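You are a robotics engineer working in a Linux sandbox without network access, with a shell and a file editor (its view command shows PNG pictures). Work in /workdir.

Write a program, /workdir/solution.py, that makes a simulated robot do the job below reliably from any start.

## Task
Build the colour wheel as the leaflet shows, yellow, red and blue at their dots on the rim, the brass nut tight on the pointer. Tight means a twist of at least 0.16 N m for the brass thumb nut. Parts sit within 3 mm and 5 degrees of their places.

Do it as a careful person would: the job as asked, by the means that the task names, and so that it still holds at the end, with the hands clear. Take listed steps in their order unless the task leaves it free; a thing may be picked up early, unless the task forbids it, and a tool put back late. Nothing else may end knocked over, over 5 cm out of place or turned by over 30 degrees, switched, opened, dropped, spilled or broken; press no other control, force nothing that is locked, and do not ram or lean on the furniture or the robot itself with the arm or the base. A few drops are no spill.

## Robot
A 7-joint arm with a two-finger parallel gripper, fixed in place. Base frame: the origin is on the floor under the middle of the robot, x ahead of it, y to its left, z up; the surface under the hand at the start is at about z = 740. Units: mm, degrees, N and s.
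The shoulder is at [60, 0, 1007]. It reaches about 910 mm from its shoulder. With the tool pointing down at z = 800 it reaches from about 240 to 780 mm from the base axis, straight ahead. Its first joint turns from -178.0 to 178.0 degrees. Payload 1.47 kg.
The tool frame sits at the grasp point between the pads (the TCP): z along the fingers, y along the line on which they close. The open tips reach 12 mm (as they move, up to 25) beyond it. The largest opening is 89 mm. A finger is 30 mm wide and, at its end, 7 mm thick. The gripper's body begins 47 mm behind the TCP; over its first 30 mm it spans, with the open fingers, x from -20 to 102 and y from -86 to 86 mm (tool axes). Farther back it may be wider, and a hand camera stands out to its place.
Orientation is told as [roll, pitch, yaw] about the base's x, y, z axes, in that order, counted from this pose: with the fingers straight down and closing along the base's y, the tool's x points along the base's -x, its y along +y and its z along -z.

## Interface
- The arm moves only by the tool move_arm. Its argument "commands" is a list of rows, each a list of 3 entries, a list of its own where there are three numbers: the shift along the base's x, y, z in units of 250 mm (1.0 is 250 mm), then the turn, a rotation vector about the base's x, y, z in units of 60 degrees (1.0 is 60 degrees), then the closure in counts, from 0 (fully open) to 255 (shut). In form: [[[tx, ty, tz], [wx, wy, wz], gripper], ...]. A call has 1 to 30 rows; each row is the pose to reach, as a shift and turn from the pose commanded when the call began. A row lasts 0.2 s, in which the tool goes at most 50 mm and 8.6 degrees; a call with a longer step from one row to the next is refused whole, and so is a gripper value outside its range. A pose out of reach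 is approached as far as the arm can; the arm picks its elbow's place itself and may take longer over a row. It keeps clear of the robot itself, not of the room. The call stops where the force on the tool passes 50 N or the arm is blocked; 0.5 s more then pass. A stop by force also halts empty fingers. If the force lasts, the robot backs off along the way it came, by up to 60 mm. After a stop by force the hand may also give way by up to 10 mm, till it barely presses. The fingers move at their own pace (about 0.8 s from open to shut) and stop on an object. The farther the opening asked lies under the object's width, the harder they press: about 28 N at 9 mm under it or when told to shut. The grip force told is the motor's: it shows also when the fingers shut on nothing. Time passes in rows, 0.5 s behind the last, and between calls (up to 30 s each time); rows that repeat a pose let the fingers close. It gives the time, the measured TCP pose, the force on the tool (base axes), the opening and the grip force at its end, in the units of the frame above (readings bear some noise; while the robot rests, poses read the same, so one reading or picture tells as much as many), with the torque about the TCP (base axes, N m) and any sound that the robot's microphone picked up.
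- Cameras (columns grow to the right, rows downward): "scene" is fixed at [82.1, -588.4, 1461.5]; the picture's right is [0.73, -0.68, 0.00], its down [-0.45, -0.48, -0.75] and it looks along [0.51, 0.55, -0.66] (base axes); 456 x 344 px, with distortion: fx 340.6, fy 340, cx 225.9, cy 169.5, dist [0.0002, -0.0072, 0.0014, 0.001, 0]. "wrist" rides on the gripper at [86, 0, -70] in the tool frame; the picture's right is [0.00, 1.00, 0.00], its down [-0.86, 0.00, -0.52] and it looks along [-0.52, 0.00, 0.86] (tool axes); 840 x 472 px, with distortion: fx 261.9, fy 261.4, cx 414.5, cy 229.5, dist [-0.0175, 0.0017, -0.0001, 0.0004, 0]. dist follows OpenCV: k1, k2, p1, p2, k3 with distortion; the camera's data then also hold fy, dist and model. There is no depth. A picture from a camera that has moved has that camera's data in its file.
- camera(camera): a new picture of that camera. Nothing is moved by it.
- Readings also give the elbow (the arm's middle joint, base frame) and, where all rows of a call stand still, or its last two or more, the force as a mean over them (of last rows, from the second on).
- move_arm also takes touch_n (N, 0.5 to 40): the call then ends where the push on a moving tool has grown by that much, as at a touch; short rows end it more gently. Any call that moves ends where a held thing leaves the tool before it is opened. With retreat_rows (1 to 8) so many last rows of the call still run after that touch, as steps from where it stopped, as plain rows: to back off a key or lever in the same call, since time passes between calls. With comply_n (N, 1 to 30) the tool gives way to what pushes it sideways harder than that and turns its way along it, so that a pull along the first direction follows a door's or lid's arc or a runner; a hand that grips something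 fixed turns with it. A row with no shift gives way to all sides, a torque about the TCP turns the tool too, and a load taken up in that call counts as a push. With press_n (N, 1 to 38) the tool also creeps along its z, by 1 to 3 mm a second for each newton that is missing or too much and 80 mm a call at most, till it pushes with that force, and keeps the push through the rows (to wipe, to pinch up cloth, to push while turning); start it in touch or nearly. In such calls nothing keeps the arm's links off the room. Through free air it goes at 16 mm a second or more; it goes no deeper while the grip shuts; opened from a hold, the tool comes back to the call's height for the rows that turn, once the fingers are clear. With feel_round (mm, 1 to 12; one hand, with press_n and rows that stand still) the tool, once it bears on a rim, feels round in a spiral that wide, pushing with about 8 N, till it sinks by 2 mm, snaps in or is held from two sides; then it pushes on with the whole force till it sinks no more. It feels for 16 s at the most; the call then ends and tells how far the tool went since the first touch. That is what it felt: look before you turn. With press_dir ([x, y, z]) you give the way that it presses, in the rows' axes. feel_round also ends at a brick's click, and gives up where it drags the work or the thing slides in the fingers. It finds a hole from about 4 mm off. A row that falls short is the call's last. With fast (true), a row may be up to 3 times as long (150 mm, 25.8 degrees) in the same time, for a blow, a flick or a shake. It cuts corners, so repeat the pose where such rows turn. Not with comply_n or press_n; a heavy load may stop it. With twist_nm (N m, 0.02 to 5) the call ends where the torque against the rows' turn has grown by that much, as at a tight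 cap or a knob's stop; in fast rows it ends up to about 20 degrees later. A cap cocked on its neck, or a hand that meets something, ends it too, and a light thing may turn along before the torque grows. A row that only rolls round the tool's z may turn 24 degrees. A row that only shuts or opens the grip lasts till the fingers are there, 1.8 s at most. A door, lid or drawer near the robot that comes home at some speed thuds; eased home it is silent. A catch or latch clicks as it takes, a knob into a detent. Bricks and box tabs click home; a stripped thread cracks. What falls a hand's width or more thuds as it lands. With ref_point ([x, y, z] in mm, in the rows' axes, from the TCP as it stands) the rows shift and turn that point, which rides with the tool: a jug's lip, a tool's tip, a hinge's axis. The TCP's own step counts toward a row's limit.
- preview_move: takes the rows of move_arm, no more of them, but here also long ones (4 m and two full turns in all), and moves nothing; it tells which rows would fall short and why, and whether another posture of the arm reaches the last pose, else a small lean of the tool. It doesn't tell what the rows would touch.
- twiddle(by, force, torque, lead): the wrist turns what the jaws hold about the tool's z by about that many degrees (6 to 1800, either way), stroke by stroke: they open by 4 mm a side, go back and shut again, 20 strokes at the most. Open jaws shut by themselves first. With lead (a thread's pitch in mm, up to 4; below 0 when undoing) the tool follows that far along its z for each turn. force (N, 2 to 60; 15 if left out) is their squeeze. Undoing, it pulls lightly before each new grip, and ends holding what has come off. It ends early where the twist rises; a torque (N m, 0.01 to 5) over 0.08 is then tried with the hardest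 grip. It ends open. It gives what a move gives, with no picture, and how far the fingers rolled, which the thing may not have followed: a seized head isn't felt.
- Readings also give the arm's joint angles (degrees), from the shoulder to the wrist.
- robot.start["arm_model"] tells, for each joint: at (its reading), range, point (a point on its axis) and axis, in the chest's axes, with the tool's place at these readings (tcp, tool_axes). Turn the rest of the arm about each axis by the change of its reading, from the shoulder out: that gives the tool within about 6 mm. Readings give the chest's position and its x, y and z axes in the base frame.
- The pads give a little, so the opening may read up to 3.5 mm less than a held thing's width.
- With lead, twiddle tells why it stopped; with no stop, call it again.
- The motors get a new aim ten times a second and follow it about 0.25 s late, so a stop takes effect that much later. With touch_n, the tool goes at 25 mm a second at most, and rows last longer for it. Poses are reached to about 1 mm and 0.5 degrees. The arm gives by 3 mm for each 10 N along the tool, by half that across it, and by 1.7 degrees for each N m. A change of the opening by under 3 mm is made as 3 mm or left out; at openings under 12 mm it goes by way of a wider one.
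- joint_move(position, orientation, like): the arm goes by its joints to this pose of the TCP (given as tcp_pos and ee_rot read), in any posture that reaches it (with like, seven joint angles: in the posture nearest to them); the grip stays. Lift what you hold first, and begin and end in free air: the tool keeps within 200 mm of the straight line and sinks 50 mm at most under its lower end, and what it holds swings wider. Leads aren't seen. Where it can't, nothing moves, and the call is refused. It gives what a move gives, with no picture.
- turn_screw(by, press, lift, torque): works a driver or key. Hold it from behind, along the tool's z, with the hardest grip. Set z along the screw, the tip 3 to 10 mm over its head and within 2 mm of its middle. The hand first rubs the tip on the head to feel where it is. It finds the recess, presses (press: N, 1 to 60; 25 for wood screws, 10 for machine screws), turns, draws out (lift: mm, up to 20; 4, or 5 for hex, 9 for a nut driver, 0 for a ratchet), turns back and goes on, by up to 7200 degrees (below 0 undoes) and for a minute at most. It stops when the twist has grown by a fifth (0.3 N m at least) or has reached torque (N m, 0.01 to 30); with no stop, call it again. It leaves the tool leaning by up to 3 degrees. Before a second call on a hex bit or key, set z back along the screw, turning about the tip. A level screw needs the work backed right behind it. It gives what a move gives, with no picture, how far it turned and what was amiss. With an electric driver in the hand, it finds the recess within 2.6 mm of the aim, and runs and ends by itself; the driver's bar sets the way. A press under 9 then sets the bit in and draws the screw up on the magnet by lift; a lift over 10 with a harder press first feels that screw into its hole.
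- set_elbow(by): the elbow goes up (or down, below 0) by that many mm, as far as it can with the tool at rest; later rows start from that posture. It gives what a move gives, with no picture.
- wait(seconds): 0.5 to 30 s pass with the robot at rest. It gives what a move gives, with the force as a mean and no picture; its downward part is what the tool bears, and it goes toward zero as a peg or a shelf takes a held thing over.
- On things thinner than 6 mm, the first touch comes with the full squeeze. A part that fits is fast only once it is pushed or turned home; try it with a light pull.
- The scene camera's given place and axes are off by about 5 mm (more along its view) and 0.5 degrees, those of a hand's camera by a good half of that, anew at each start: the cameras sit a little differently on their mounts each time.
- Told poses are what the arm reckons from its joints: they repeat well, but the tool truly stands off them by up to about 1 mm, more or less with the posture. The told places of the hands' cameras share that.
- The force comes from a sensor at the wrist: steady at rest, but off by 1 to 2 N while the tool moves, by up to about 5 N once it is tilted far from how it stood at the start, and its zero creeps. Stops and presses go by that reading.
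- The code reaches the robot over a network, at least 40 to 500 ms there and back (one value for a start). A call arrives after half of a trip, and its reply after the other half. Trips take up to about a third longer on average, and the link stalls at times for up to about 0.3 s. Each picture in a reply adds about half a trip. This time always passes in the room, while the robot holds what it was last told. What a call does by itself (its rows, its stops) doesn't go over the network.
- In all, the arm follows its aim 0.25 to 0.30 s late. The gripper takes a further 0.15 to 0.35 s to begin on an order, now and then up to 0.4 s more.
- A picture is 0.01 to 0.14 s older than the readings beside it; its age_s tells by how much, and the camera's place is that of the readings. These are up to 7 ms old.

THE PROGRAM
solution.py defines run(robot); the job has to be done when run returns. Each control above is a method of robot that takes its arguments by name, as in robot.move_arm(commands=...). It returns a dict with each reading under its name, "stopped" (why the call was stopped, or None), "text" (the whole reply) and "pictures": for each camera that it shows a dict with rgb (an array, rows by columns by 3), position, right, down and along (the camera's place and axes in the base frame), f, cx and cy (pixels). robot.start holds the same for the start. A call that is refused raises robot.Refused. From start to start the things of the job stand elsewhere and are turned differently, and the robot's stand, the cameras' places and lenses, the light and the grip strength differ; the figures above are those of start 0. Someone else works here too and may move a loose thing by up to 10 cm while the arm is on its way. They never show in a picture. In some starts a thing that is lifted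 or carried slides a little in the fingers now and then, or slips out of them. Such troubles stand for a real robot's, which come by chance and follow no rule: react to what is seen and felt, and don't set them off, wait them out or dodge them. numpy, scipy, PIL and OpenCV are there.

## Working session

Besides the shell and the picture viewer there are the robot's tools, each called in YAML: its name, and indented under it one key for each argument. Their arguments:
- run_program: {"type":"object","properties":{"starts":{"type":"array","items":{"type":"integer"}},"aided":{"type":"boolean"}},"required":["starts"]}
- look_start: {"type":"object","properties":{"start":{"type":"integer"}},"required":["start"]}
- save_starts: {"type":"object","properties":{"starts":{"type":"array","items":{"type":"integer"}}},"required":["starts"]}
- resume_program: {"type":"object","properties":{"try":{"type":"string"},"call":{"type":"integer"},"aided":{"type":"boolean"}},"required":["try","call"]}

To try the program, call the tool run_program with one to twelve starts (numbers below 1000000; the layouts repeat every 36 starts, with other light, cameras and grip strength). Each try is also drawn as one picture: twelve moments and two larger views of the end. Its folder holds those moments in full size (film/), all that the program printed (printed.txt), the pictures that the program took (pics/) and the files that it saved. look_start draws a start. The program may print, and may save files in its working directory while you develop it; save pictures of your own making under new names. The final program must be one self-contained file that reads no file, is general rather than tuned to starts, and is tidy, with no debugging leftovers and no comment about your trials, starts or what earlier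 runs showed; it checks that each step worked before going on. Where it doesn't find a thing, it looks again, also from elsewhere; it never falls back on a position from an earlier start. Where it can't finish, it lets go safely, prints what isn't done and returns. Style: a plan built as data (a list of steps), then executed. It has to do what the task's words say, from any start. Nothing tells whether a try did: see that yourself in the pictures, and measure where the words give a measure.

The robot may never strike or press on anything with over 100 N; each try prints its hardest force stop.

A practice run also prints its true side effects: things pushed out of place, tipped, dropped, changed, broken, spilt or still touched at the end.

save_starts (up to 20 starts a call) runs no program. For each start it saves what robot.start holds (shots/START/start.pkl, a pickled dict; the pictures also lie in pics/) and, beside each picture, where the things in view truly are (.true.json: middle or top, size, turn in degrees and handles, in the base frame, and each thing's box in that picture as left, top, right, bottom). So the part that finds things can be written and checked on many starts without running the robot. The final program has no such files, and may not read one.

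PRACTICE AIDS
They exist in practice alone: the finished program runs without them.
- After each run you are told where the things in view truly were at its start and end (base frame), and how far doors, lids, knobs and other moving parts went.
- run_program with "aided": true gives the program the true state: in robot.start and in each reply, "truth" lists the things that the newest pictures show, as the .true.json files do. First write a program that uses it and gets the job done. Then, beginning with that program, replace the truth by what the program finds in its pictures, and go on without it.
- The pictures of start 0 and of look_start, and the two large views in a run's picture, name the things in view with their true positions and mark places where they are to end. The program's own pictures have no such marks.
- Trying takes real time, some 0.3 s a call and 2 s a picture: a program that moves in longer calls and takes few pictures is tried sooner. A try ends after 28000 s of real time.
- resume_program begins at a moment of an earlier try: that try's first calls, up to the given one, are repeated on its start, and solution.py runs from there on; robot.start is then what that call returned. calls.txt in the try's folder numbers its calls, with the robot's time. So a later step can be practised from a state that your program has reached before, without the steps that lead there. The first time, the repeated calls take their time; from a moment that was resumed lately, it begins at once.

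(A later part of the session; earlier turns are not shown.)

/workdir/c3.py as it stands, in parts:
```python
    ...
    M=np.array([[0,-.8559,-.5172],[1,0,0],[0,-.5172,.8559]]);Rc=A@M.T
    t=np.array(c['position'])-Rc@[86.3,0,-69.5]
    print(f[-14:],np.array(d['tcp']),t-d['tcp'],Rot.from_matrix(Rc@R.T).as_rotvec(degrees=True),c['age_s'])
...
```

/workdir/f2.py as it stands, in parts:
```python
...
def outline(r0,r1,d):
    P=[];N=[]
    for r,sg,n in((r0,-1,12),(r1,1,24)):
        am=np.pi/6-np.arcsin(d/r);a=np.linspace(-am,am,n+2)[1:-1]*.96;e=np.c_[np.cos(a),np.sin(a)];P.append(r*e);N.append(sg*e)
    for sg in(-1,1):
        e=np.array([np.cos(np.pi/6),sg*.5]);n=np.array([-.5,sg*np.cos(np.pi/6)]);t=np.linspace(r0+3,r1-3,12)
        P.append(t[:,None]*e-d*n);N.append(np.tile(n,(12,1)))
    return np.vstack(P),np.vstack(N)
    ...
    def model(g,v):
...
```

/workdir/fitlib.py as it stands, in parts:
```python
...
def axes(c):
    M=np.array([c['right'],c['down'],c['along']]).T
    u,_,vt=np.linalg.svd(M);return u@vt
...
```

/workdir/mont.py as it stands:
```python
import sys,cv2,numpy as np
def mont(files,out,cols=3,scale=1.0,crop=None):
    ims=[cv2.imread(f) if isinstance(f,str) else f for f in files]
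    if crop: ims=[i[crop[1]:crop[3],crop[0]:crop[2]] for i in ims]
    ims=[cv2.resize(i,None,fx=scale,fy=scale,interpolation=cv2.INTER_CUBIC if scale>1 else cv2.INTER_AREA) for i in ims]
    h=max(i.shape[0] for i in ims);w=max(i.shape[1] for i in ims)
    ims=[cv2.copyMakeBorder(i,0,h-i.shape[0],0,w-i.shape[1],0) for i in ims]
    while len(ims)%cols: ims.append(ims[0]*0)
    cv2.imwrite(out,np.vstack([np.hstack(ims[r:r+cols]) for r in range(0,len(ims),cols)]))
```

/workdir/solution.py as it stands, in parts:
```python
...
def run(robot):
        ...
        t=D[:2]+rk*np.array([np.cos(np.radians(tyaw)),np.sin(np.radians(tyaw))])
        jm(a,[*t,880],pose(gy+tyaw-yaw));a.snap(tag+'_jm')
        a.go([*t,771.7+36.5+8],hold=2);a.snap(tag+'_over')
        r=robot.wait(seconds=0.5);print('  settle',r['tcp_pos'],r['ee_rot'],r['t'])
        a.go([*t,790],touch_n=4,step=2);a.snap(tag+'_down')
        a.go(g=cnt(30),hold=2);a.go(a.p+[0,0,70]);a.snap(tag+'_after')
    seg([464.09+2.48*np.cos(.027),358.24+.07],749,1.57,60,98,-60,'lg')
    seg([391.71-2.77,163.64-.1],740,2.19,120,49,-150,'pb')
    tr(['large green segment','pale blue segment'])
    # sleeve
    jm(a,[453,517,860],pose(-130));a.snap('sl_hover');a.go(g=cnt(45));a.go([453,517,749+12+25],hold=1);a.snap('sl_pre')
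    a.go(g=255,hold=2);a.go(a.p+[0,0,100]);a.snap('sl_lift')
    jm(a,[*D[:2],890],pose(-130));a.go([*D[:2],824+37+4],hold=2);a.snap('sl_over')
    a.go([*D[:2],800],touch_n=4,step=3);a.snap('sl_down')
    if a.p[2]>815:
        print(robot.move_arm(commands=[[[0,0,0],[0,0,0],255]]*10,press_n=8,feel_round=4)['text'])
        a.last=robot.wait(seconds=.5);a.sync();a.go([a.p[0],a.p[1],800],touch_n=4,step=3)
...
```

View /workdir/v/a.png

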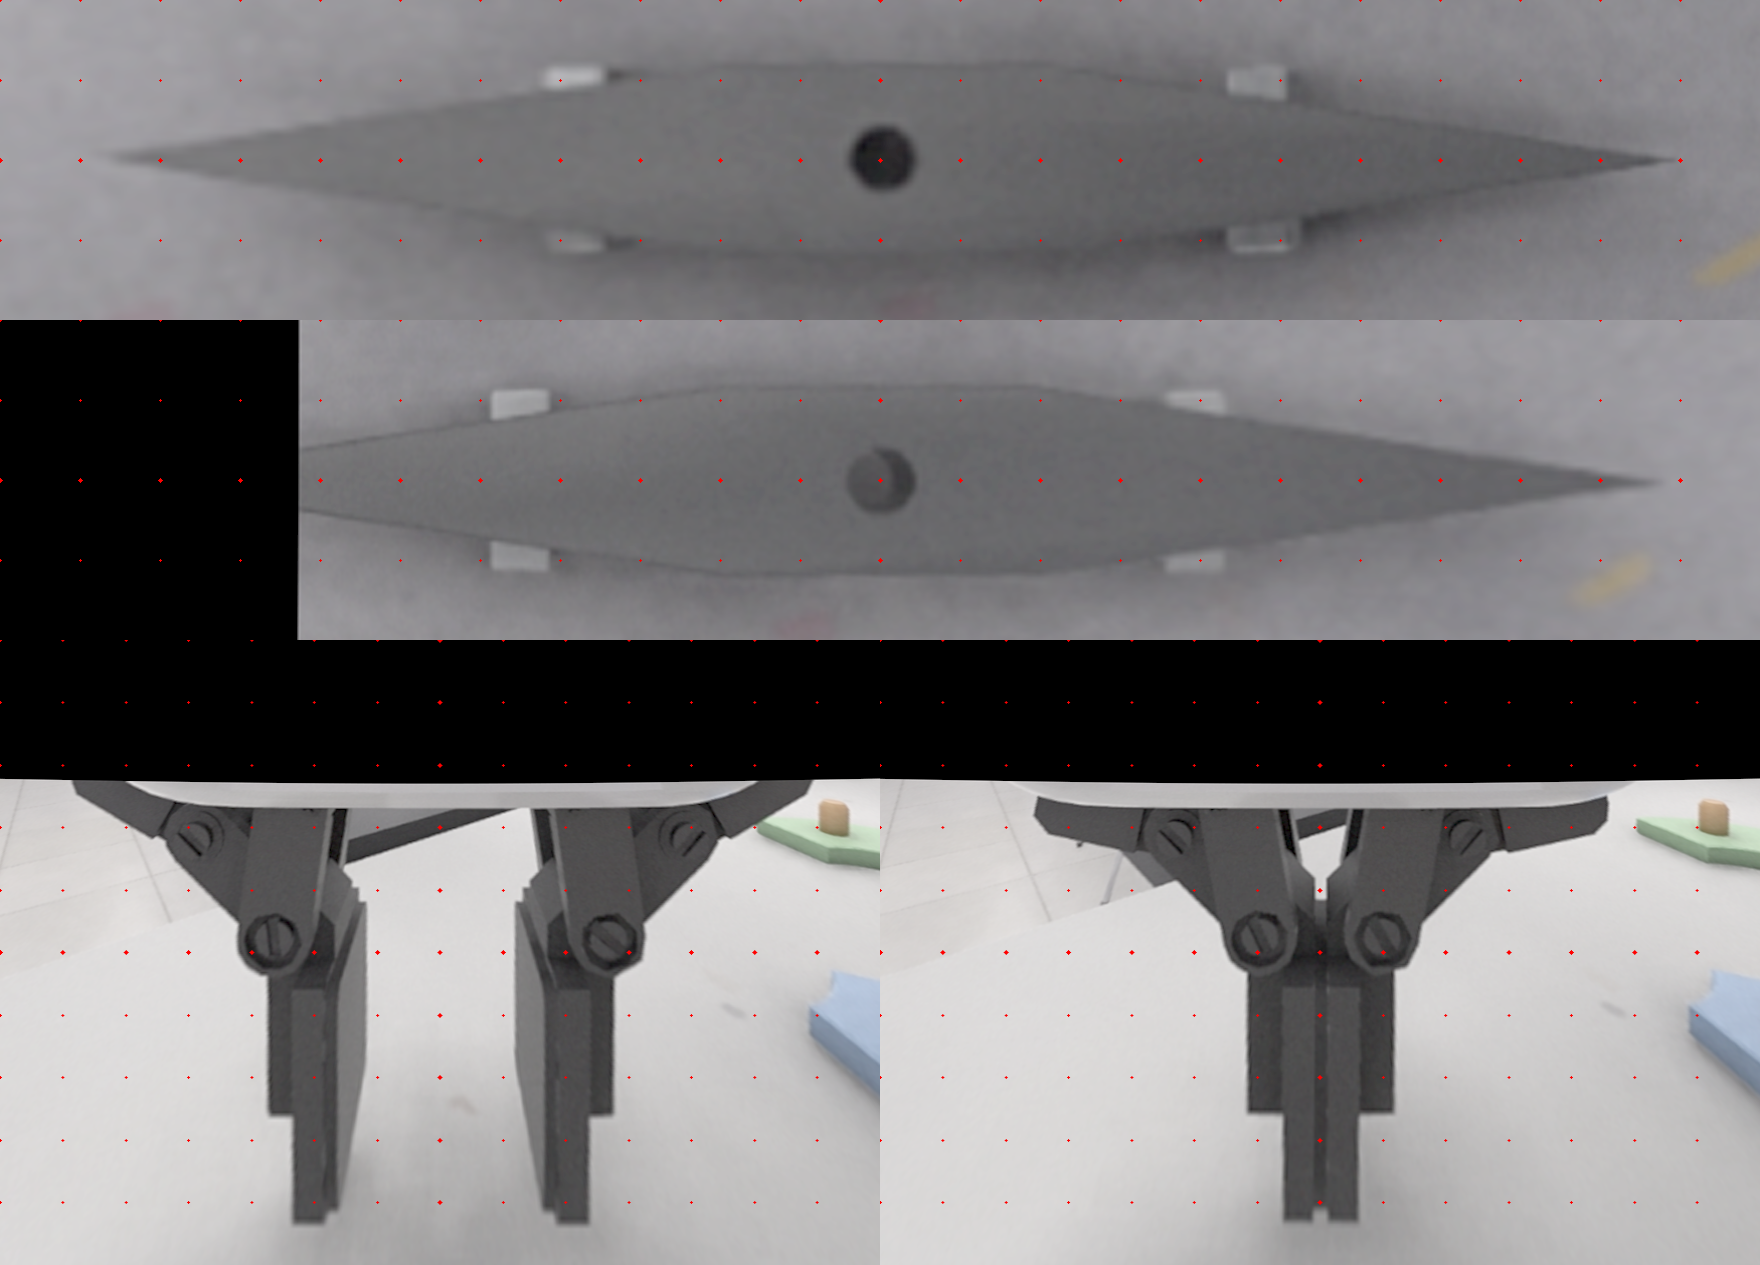

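View /workdir/v/b.png

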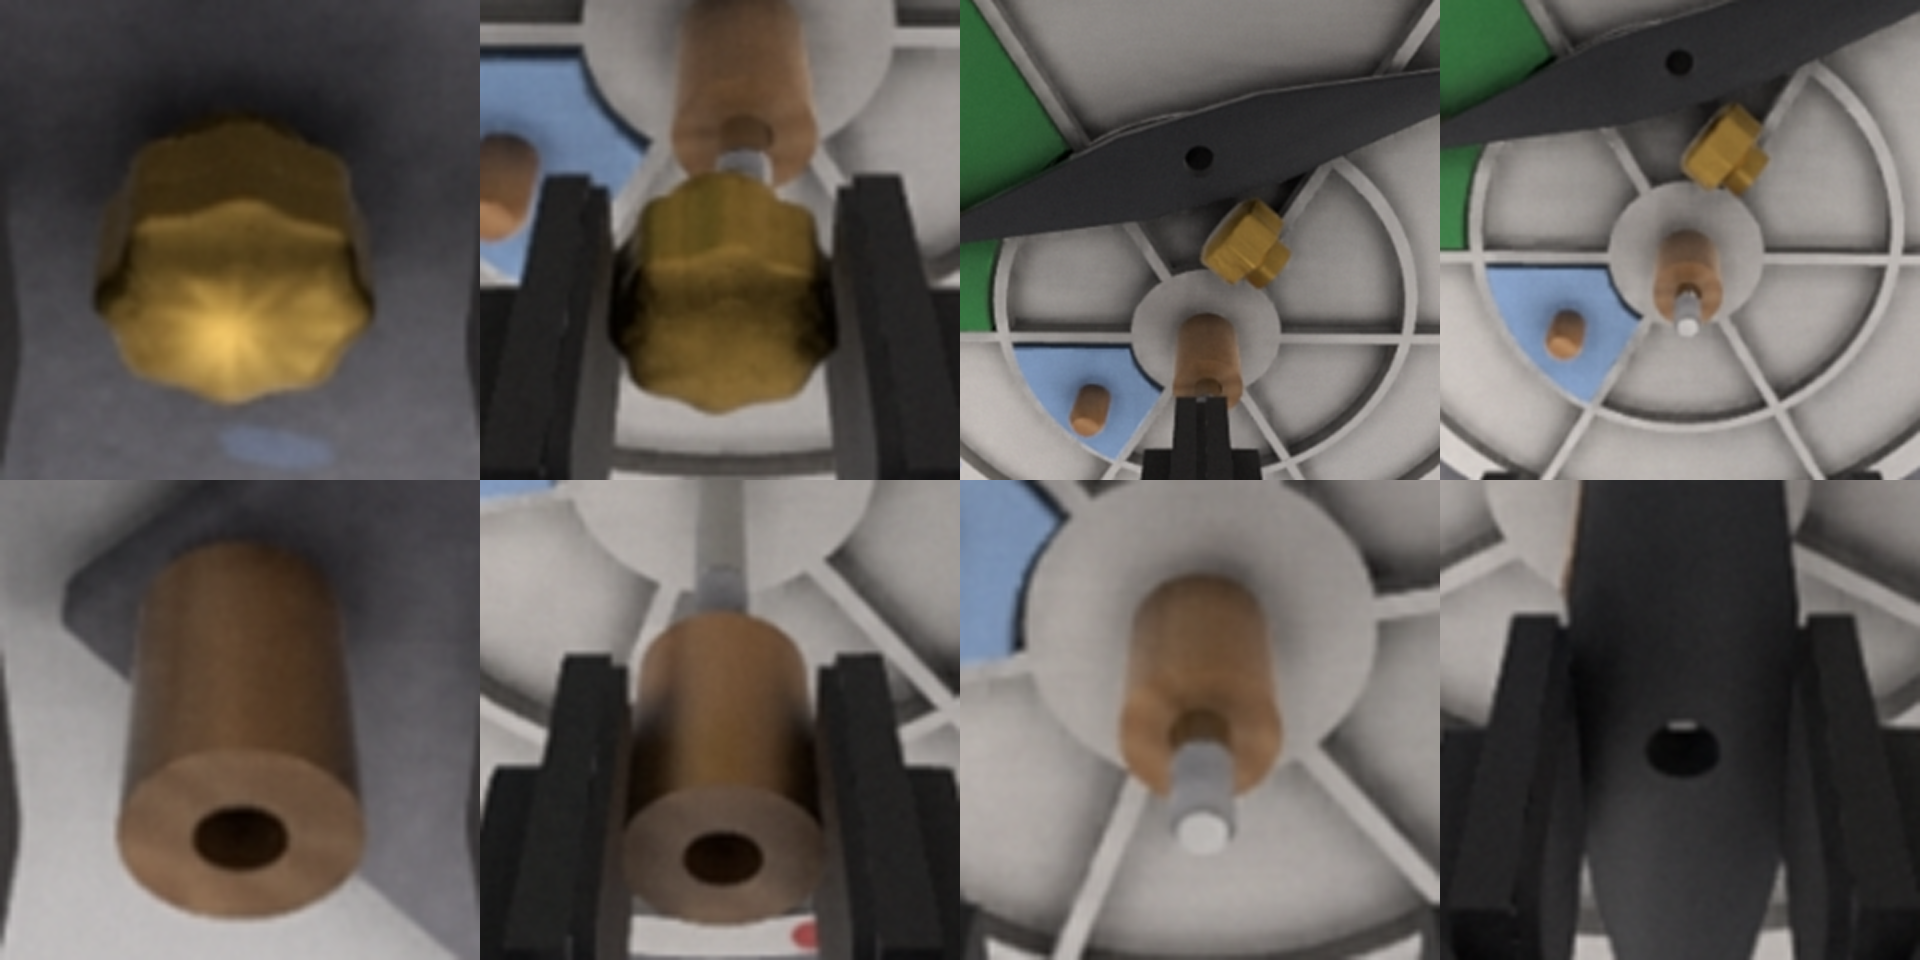

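```bash
cd /workdir; df -h . | tail -1; mkdir -p src; cat > src/a_geometry.py <<'E'
"""Builds the colour wheel of the leaflet: twelve segments, the sleeve, the pointer and the nut.

Everything is measured with the wrist camera. Each part has an edge model that is fitted to the
pictures, on the table before it is taken and in the hand, together with the disc, before it is
set in. Units are mm, degrees and N; poses are 4 x 4 matrices in the base frame.
"""
from collections import namedtuple
from functools import cached_property

import cv2
import numpy as np
from scipy.spatial.transform import Rotation


class Setback(Exception):
    """An attempt has failed in a way that another look and another go can mend."""


# ---------------------------------------------------------------- geometry

X, Y, Z = np.eye(3)


def frame(rotation=np.eye(3), position=(0, 0, 0)):
    pose = np.eye(4)
    pose[:3, :3], pose[:3, 3] = rotation, position
    return pose


def shift(x=0.0, y=0.0, z=0.0):
    return frame(position=(x, y, z))


def turn(vector):
    """The turn by a rotation vector."""
    return frame(cv2.Rodrigues(np.radians(np.asarray(vector, float)))[0])


def inverse(pose):
    return frame(pose[:3, :3].T, -pose[:3, :3].T @ pose[:3, 3])


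def apply(pose, points):
    return np.asarray(points, float) @ pose[:3, :3].T + pose[:3, 3]


def nudged(pose, step, axes=np.eye(3)):
    """The pose shifted by step[:3] and turned on the spot by step[3:], both in the given axes."""
    step = np.asarray(step, float)
    return frame(turn(axes @ step[3:6])[:3, :3] @ pose[:3, :3], pose[:3, 3] + axes @ step[:3])


def difference(goal, pose):
    """The step that nudges pose to goal."""
    rotation = Rotation.from_matrix(goal[:3, :3] @ pose[:3, :3].T)
    return np.r_[goal[:3, 3] - pose[:3, 3], rotation.as_rotvec(degrees=True)]


def length(vector):
    return np.linalg.norm(vector, axis=-1)


def unit(vector):
    return vector / (length(vector)[..., None] + 1e-12)


def wrapped(angle):
    return (angle + 180) % 360 - 180


def heading(vector):
    return np.degrees(np.arctan2(vector[1], vector[0]))


def angle_between(first, second):
    return np.degrees(np.arccos(np.clip(first @ second, -1, 1)))


def swing(source, target):
    """The rotation vector of the shortest turn from one unit vector to another."""
    return unit(np.cross(source, target)) * angle_between(source, target)


def arc(radius, angles, z=0.0):
    angles = np.radians(angles)
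    return np.c_[radius * np.cos(angles), radius * np.sin(angles), np.full(len(angles), float(z))]


def ring(radius, z=0.0, count=36):
    return arc(radius, np.arange(count) * 360 / count, z)


def corners(box):
    return np.stack(np.meshgrid(*box), -1).reshape(-1, 3).astype(float)


def ramp(values, zero, one):
    return np.clip((values - zero) / (one - zero), 0, 1)


def disk(radius):
    return cv2.getStructuringElement(cv2.MORPH_ELLIPSE, (2 * int(radius) + 1,) * 2)


# ---------------------------------------------------------------- the hand

TIP = 25.0                  # the half-shut fingers end this far beyond the TCP
FINGER_HALF_WIDTH = 15.0
CAMERA_PLACE = np.array([86.0, 0.0, -70.0])
DOWN = np.diag([-1.0, 1.0, -1.0])


def finger_boxes(opening):
    """Both fingers and their links as (x, y, z) ranges in the tool frame."""
    half = opening / 2
    sections = [(15, half, half + 7, 5, TIP), (15, half, half + 12, -17, 5),
                (17, half - 1, half + 19, -28, -17), (17, half - 1, half + 46, -50, -28)]
    return [((-depth, depth), sorted((side * inner, side * outer)), (back, front))
            for depth, inner, outer, back, front in sections for side in (-1, 1)]


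BODY_BOXES = [((-38, 38), (-60, 60), (-150, -47)),
              ((38, 108), (-30, 30), (-110, -52)),
              ((-55, 55), (-55, 55), (-300, -150))]
E
cat > src/b_pictures.py <<'E'


# ---------------------------------------------------------------- pictures

Paint = namedtuple("Paint", "hue saturation value tolerance")   # value: as a share of white

WOOD = Paint(29, 0.52, 0.75, 6)
BRASS = Paint(42, 0.62, 0.80, 7)
PAINTS = {
    "large yellow": Paint(47, 0.79, 1.05, 7), "pale yellow": Paint(50, 0.34, 1.08, 10),
    "large orange": Paint(24, 0.73, 1.14, 7), "pale orange": Paint(29, 0.42, 1.05, 8),
    "large red": Paint(1, 0.71, 0.88, 9), "pale red": Paint(5, 0.36, 1.05, 11),
    "large purple": Paint(269, 0.53, 0.70, 16), "pale purple": Paint(273, 0.25, 0.94, 20),
    "large blue": Paint(223, 0.68, 0.86, 14), "pale blue": Paint(215, 0.33, 1.01, 16),
    "large green": Paint(130, 0.55, 0.66, 20), "pale green": Paint(112, 0.24, 0.94, 28),
}


def chroma_of(paint):
    """The paint's colour less its grey part."""
    rgb = cv2.cvtColor(np.float32([[paint[:3]]]), cv2.COLOR_HSV2RGB)[0, 0]
    return rgb - rgb.mean()


def white_of(picture):
    """The colour that white has in this light, from the nearly grey pixels."""
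    pixels = picture["rgb"][:300:3, ::3].reshape(-1, 3).astype(np.float32)
    top = pixels.max(1)
    grey = pixels[(pixels.min(1) > 0.7 * top) & (top > 60) & (top < 250)]
    cast = np.median(grey / grey.mean(1, keepdims=True), 0)
    return cast * np.percentile(pixels.mean(1), 80)


def told_pose(picture):
    u, _, vt = np.linalg.svd(np.c_[picture["right"], picture["down"], picture["along"]])
    return frame(u @ vt, picture["position"])


class Chart:
    """A square grid on a level plane: rows run along x and columns along y."""

    def __init__(self, centre, half_size, pitch):
        self.pitch, self.z = pitch, centre[2]
        self.xs, self.ys = (centre[k] + np.arange(-half_size[k], half_size[k] + 1e-6, pitch)
                            for k in range(2))
        x, y = np.meshgrid(self.xs, self.ys, indexing="ij")
        self.points = np.stack([x, y, np.full_like(x, self.z)], -1)


class View:
    """A picture of the wrist camera with the poses that camera and tool had."""

    def __init__(self, picture, camera, tool, opening, white):
        self.camera, self.tool, self.opening = camera, tool, opening
        self.eye = camera[:3, 3]
        self.focal = np.array([picture["f"], picture.get("fy", picture["f"])])
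        self.centre = np.array([picture["cx"], picture["cy"]])
        self.lens = np.array(picture.get("dist", np.zeros(5)), float)
        self.rgb = cv2.GaussianBlur(picture["rgb"] / white, (0, 0), 0.7).astype(np.float32)
        self.size = self.rgb.shape[:2]
        self.maps = {}

    def project(self, points):
        local = (points - self.eye) @ self.camera[:3, :3]
        depth = np.maximum(local[..., 2], 1.0)
        x, y = (np.clip(local[..., k] / depth, -2.5, 2.5) for k in range(2))
        k1, k2, p1, p2, k3 = self.lens
        r2 = x * x + y * y
        gain = 1 + r2 * (k1 + r2 * (k2 + r2 * k3))
        u = x * gain + 2 * p1 * x * y + p2 * (r2 + 2 * x * x)
        v = y * gain + 2 * p2 * x * y + p1 * (r2 + 2 * y * y)
        return np.stack([u, v], -1) * self.focal + self.centre

    def ground(self, pixel, z):
        """The point at height z that a pixel shows."""
        flat = (np.array([[pixel]], float) - self.centre) / self.focal
        ray = self.camera[:3, :3] @ np.r_[cv2.undistortPoints(flat, np.eye(3), self.lens)[0, 0], 1]
        return self.eye + ray * (z - self.eye[2]) / min(ray[2], -1e-3)

    @staticmethod
    def sample(image, pixels, outside=0.0, order=cv2.INTER_LINEAR):
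        grid = np.float32(pixels).reshape(len(pixels), -1, 2)
        values = cv2.remap(image, grid, None, order, borderValue=(outside,) * 4)
        return values.reshape(pixels.shape[:-1] + image.shape[2:])

    def hull(self, points):
        """The indices of the points that make up their convex outline in the picture."""
        return cv2.convexHull(np.float32(self.project(points)), returnPoints=False).ravel()

    def stencil(self, polygons, margin=0):
        """1 inside the given polygons of the room, else 0."""
        mask = np.zeros(self.size, np.uint8)
        for polygon in polygons:
            cv2.fillPoly(mask, [np.int32(self.project(polygon) * 16)], 1, shift=4)
        return np.float32(cv2.dilate(mask, disk(margin)) if margin else mask)

    @cached_property
    def hand(self):
        """1 where the hand hides the room."""
        solids = [apply(self.tool, corners(box)) for box in finger_boxes(self.opening)]
        solids.append(apply(self.tool, corners(((-20, 20), (-90, 90), (-70, -43)))))
        return self.stencil([solid[self.hull(solid)] for solid in solids], 2)

    @cached_property
    def grey(self):
        return self.rgb.mean(2)

    @cached_property
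    def hsv(self):
        return cv2.split(cv2.cvtColor(self.rgb, cv2.COLOR_RGB2HSV))

    def tint(self, direction):
        """How much of a colour direction each pixel has."""
        key = tuple(direction)
        if key not in self.maps:
            self.maps[key] = self.rgb @ np.float32(unit(direction))
        return self.maps[key]

    def likeness(self, paint):
        """0 to 1 for each pixel: whether it shows this paint, lit or shaded."""
        if paint not in self.maps:
            hue, saturation, value = self.hsv
            share = saturation / paint.saturation
            match = (ramp(abs(wrapped(hue - paint.hue)), 1.5 * paint.tolerance, paint.tolerance)
                     * ramp(share, 0.45, 0.7) * ramp(share, 2.1, 1.7)
                     * ramp(share * value / paint.value, 0.15, 0.3))
            self.maps[paint] = np.float32(match)
        return self.maps[paint]

    @cached_property
    def blackness(self):
        """0 to 1 for each pixel: whether it shows something colourless and darker than the mat."""
        _, saturation, value = self.hsv
        return np.float32(ramp(value, 0.50, 0.25) * ramp(saturation, 0.35, 0.2))


# ---------------------------------------------------------------- fitting edge models

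# Model points, their outward normals in the picture, and an image that falls off across them.
Edges = namedtuple("Edges", "points normals image")
Fit = namedtuple("Fit", "pose quality")

FROM_AFAR = ((10, False), (7, False), (4, False), (2.5, True), (1.5, True))
FROM_NEARBY = FROM_AFAR[2:]


def curve_edges(view, pose, points, tangents, outward, image):
    """Edges along a curve of a model."""
    here = view.project(apply(pose, points))
    ahead = unit(view.project(apply(pose, points + 0.2 * tangents)) - here)
    normals = ahead[:, ::-1] * [-1, 1]
    side = np.sum((view.project(apply(pose, points + 0.2 * outward)) - here) * normals, 1)
    return Edges(points, normals * np.sign(side)[:, None], image)


def outline_edges(view, pose, solid, image, spacing=2.5):
    """Edges along the silhouette of a convex solid."""
    loop = solid[view.hull(apply(pose, solid))]
    loop = np.r_[loop, loop[:1]]
    pixels = view.project(apply(pose, loop))
    steps = np.diff(pixels, axis=0)
    run = np.r_[0, np.cumsum(length(steps))]
    marks = np.arange(spacing / 2, run[-1], spacing)
    side = np.searchsorted(run, marks) - 1
    share = (marks - run[side]) / (run[side + 1] - run[side])
    normals = unit(steps[side])[:, ::-1] * [-1, 1]
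    normals *= np.sign(np.sum((pixels[side] - pixels.mean(0)) * normals, 1))[:, None]
    return Edges(loop[side] + share[:, None] * (loop[side + 1] - loop[side]), normals, image)


def chosen(edges, keep):
    return Edges(edges.points[keep], edges.normals[keep], edges.image)


def unhidden(view, pose, edges, mask):
    """The edges that lie in the picture and off the mask."""
    if not len(edges.points):
        return edges
    return chosen(edges, view.sample(mask, view.project(apply(pose, edges.points)), 1.0) < 0.01)


def match_edges(view, pose, edges, reach):
    """For each edge point the steepest fall of its image within reach pixels along the normal."""
    pixels = view.project(apply(pose, edges.points))
    offsets = np.arange(-reach - 1, reach + 1.01, 0.5)
    lines = pixels[:, None] + offsets[:, None] * edges.normals[:, None]
    along = edges.normals[:, None, ::-1] * [-1, 1]
    profile = sum(view.sample(edges.image, lines + k * along, order=cv2.INTER_CUBIC)
                  for k in (-1, 0, 1)) / 3
    fall, offsets = profile[:, :-2] - profile[:, 2:], offsets[1:-1]
    peaks = (fall[:, 1:-1] >= fall[:, :-2]) & (fall[:, 1:-1] > fall[:, 2:])
    merit = peaks * fall[:, 1:-1] * (1 - 0.3 * (offsets[1:-1] / reach) ** 2)
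    best, rows = merit.argmax(1) + 1, np.arange(len(pixels))
    before, peak, after = (fall[rows, best + k] for k in (-1, 0, 1))
    offset = offsets[best] + 0.25 * (after - before) / np.maximum(2 * peak - before - after, 1e-6)
    found = merit.max(1) > max(0.25 * np.percentile(peak, 75), 0.008)
    targets = pixels + offset[:, None] * edges.normals
    return edges.points[found], edges.normals[found], targets[found]


def fit_model(shape, views, place, spread, stages, blind=None):
    """Finds the x for which place(x, view) lays the shape's edges on those of the views.

    spread tells how far each entry of x is expected from zero. Returns x and the share of the
    visible edge points that were met.
    """
    spread = np.asarray(spread, float)
    x, quality = np.zeros(len(spread)), 0.0
    for reach, fine in stages:
        matches, visible = [], 0
        for view in views:
            pose = place(x, view)
            mask = view.hand if blind is None else np.maximum(view.hand, blind)
            sets = [unhidden(view, pose, edges, mask) for edges in shape.edges(view, pose, fine)]
            visible += sum(len(edges.points) for edges in sets)
            found = [match_edges(view, pose, edges, reach) for edges in sets if len(edges.points)]
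            if found:
                matches.append((view, *map(np.concatenate, zip(*found))))
        if sum(len(match[1]) for match in matches) < 12:
            return x, 0.0

        def misses(guess):
            return np.concatenate([
                np.sum((view.project(apply(place(guess, view), points)) - targets) * normals, 1)
                for view, points, normals, targets in matches])

        miss = misses(x)
        slopes = np.array([(misses(x + step) - miss) / 0.01 for step in 0.01 * np.eye(len(x))]).T
        for _ in range(4):
            weighted = slopes.T / (1 + (3 * miss / reach) ** 2)
            x = x - np.linalg.solve(weighted @ slopes + np.diag(spread ** -2),
                                    weighted @ miss + x / spread ** 2)
            miss = misses(x)
        quality = np.sum(np.exp(-0.5 * (miss / 0.6) ** 2)) / visible
    return x, quality


def fit_pose(shape, views, guess, spread, stages=FROM_AFAR, axes=np.eye(3), blind=None):
    """The pose near guess that suits the views best."""
    x, quality = fit_model(shape, views, lambda x, _: nudged(guess, x, axes), spread, stages, blind)
    return Fit(nudged(guess, x, axes), quality)


def match_template(image, chart, outline, turns, count=3):
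    """The places (score, pose) where a flat outline covers a bright patch of a chart's image."""
    radius = int(length(outline[:, :2]).max() / chart.pitch) + 5
    slack = radius // 2
    kernels = []
    for angle in turns:
        inside = np.zeros((2 * radius + 1,) * 2, np.uint8)
        polygon = apply(turn(Z * angle), outline)[:, 1::-1] / chart.pitch + radius
        cv2.fillPoly(inside, [np.int32(polygon * 16)], 1, shift=4)
        border = cv2.dilate(inside, disk(4)) - cv2.dilate(inside, disk(1))
        kernels.append(np.float32(inside / inside.sum() - border / border.sum()))
    density = cv2.GaussianBlur(image, (0, 0), radius / 2.5)
    padded = np.pad(image, radius + slack)
    places = []
    for _ in range(count):
        row, column = np.unravel_index(density.argmax(), density.shape)
        if density[row, column] < 0.03:
            break
        cv2.circle(density, (int(column), int(row)), radius, 0, -1)
        size = 2 * (radius + slack) + 1
        window = padded[row:row + size, column:column + size]
        scores = np.array([cv2.matchTemplate(window, kernel, cv2.TM_CCORR) for kernel in kernels])
        k, i, j = np.unravel_index(scores.argmax(), scores.shape)
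        position = chart.points[row, column] + chart.pitch * np.array([i - slack, j - slack, 0])
        places.append((scores.max(), shift(*position) @ turn(Z * turns[k])))
    return places
E
python3 - <<'E'
import cv2
from mont import mont
mont([cv2.resize(cv2.imread('shots/6/pics/000_scene.png')[0:150,220:370],None,fx=4,fy=4,interpolation=cv2.INTER_CUBIC),cv2.resize(cv2.imread('shots/8/pics/000_scene.png')[10:160,110:260],None,fx=4,fy=4,interpolation=cv2.INTER_CUBIC),cv2.resize(cv2.imread('runs/006_start4/end.png')[90:180,390:480],None,fx=6.6,fy=6.6,interpolation=cv2.INTER_CUBIC)],'v/a.png',3)
E
```

```text
/dev/vda        252G  1.7G   80G   3% /
```

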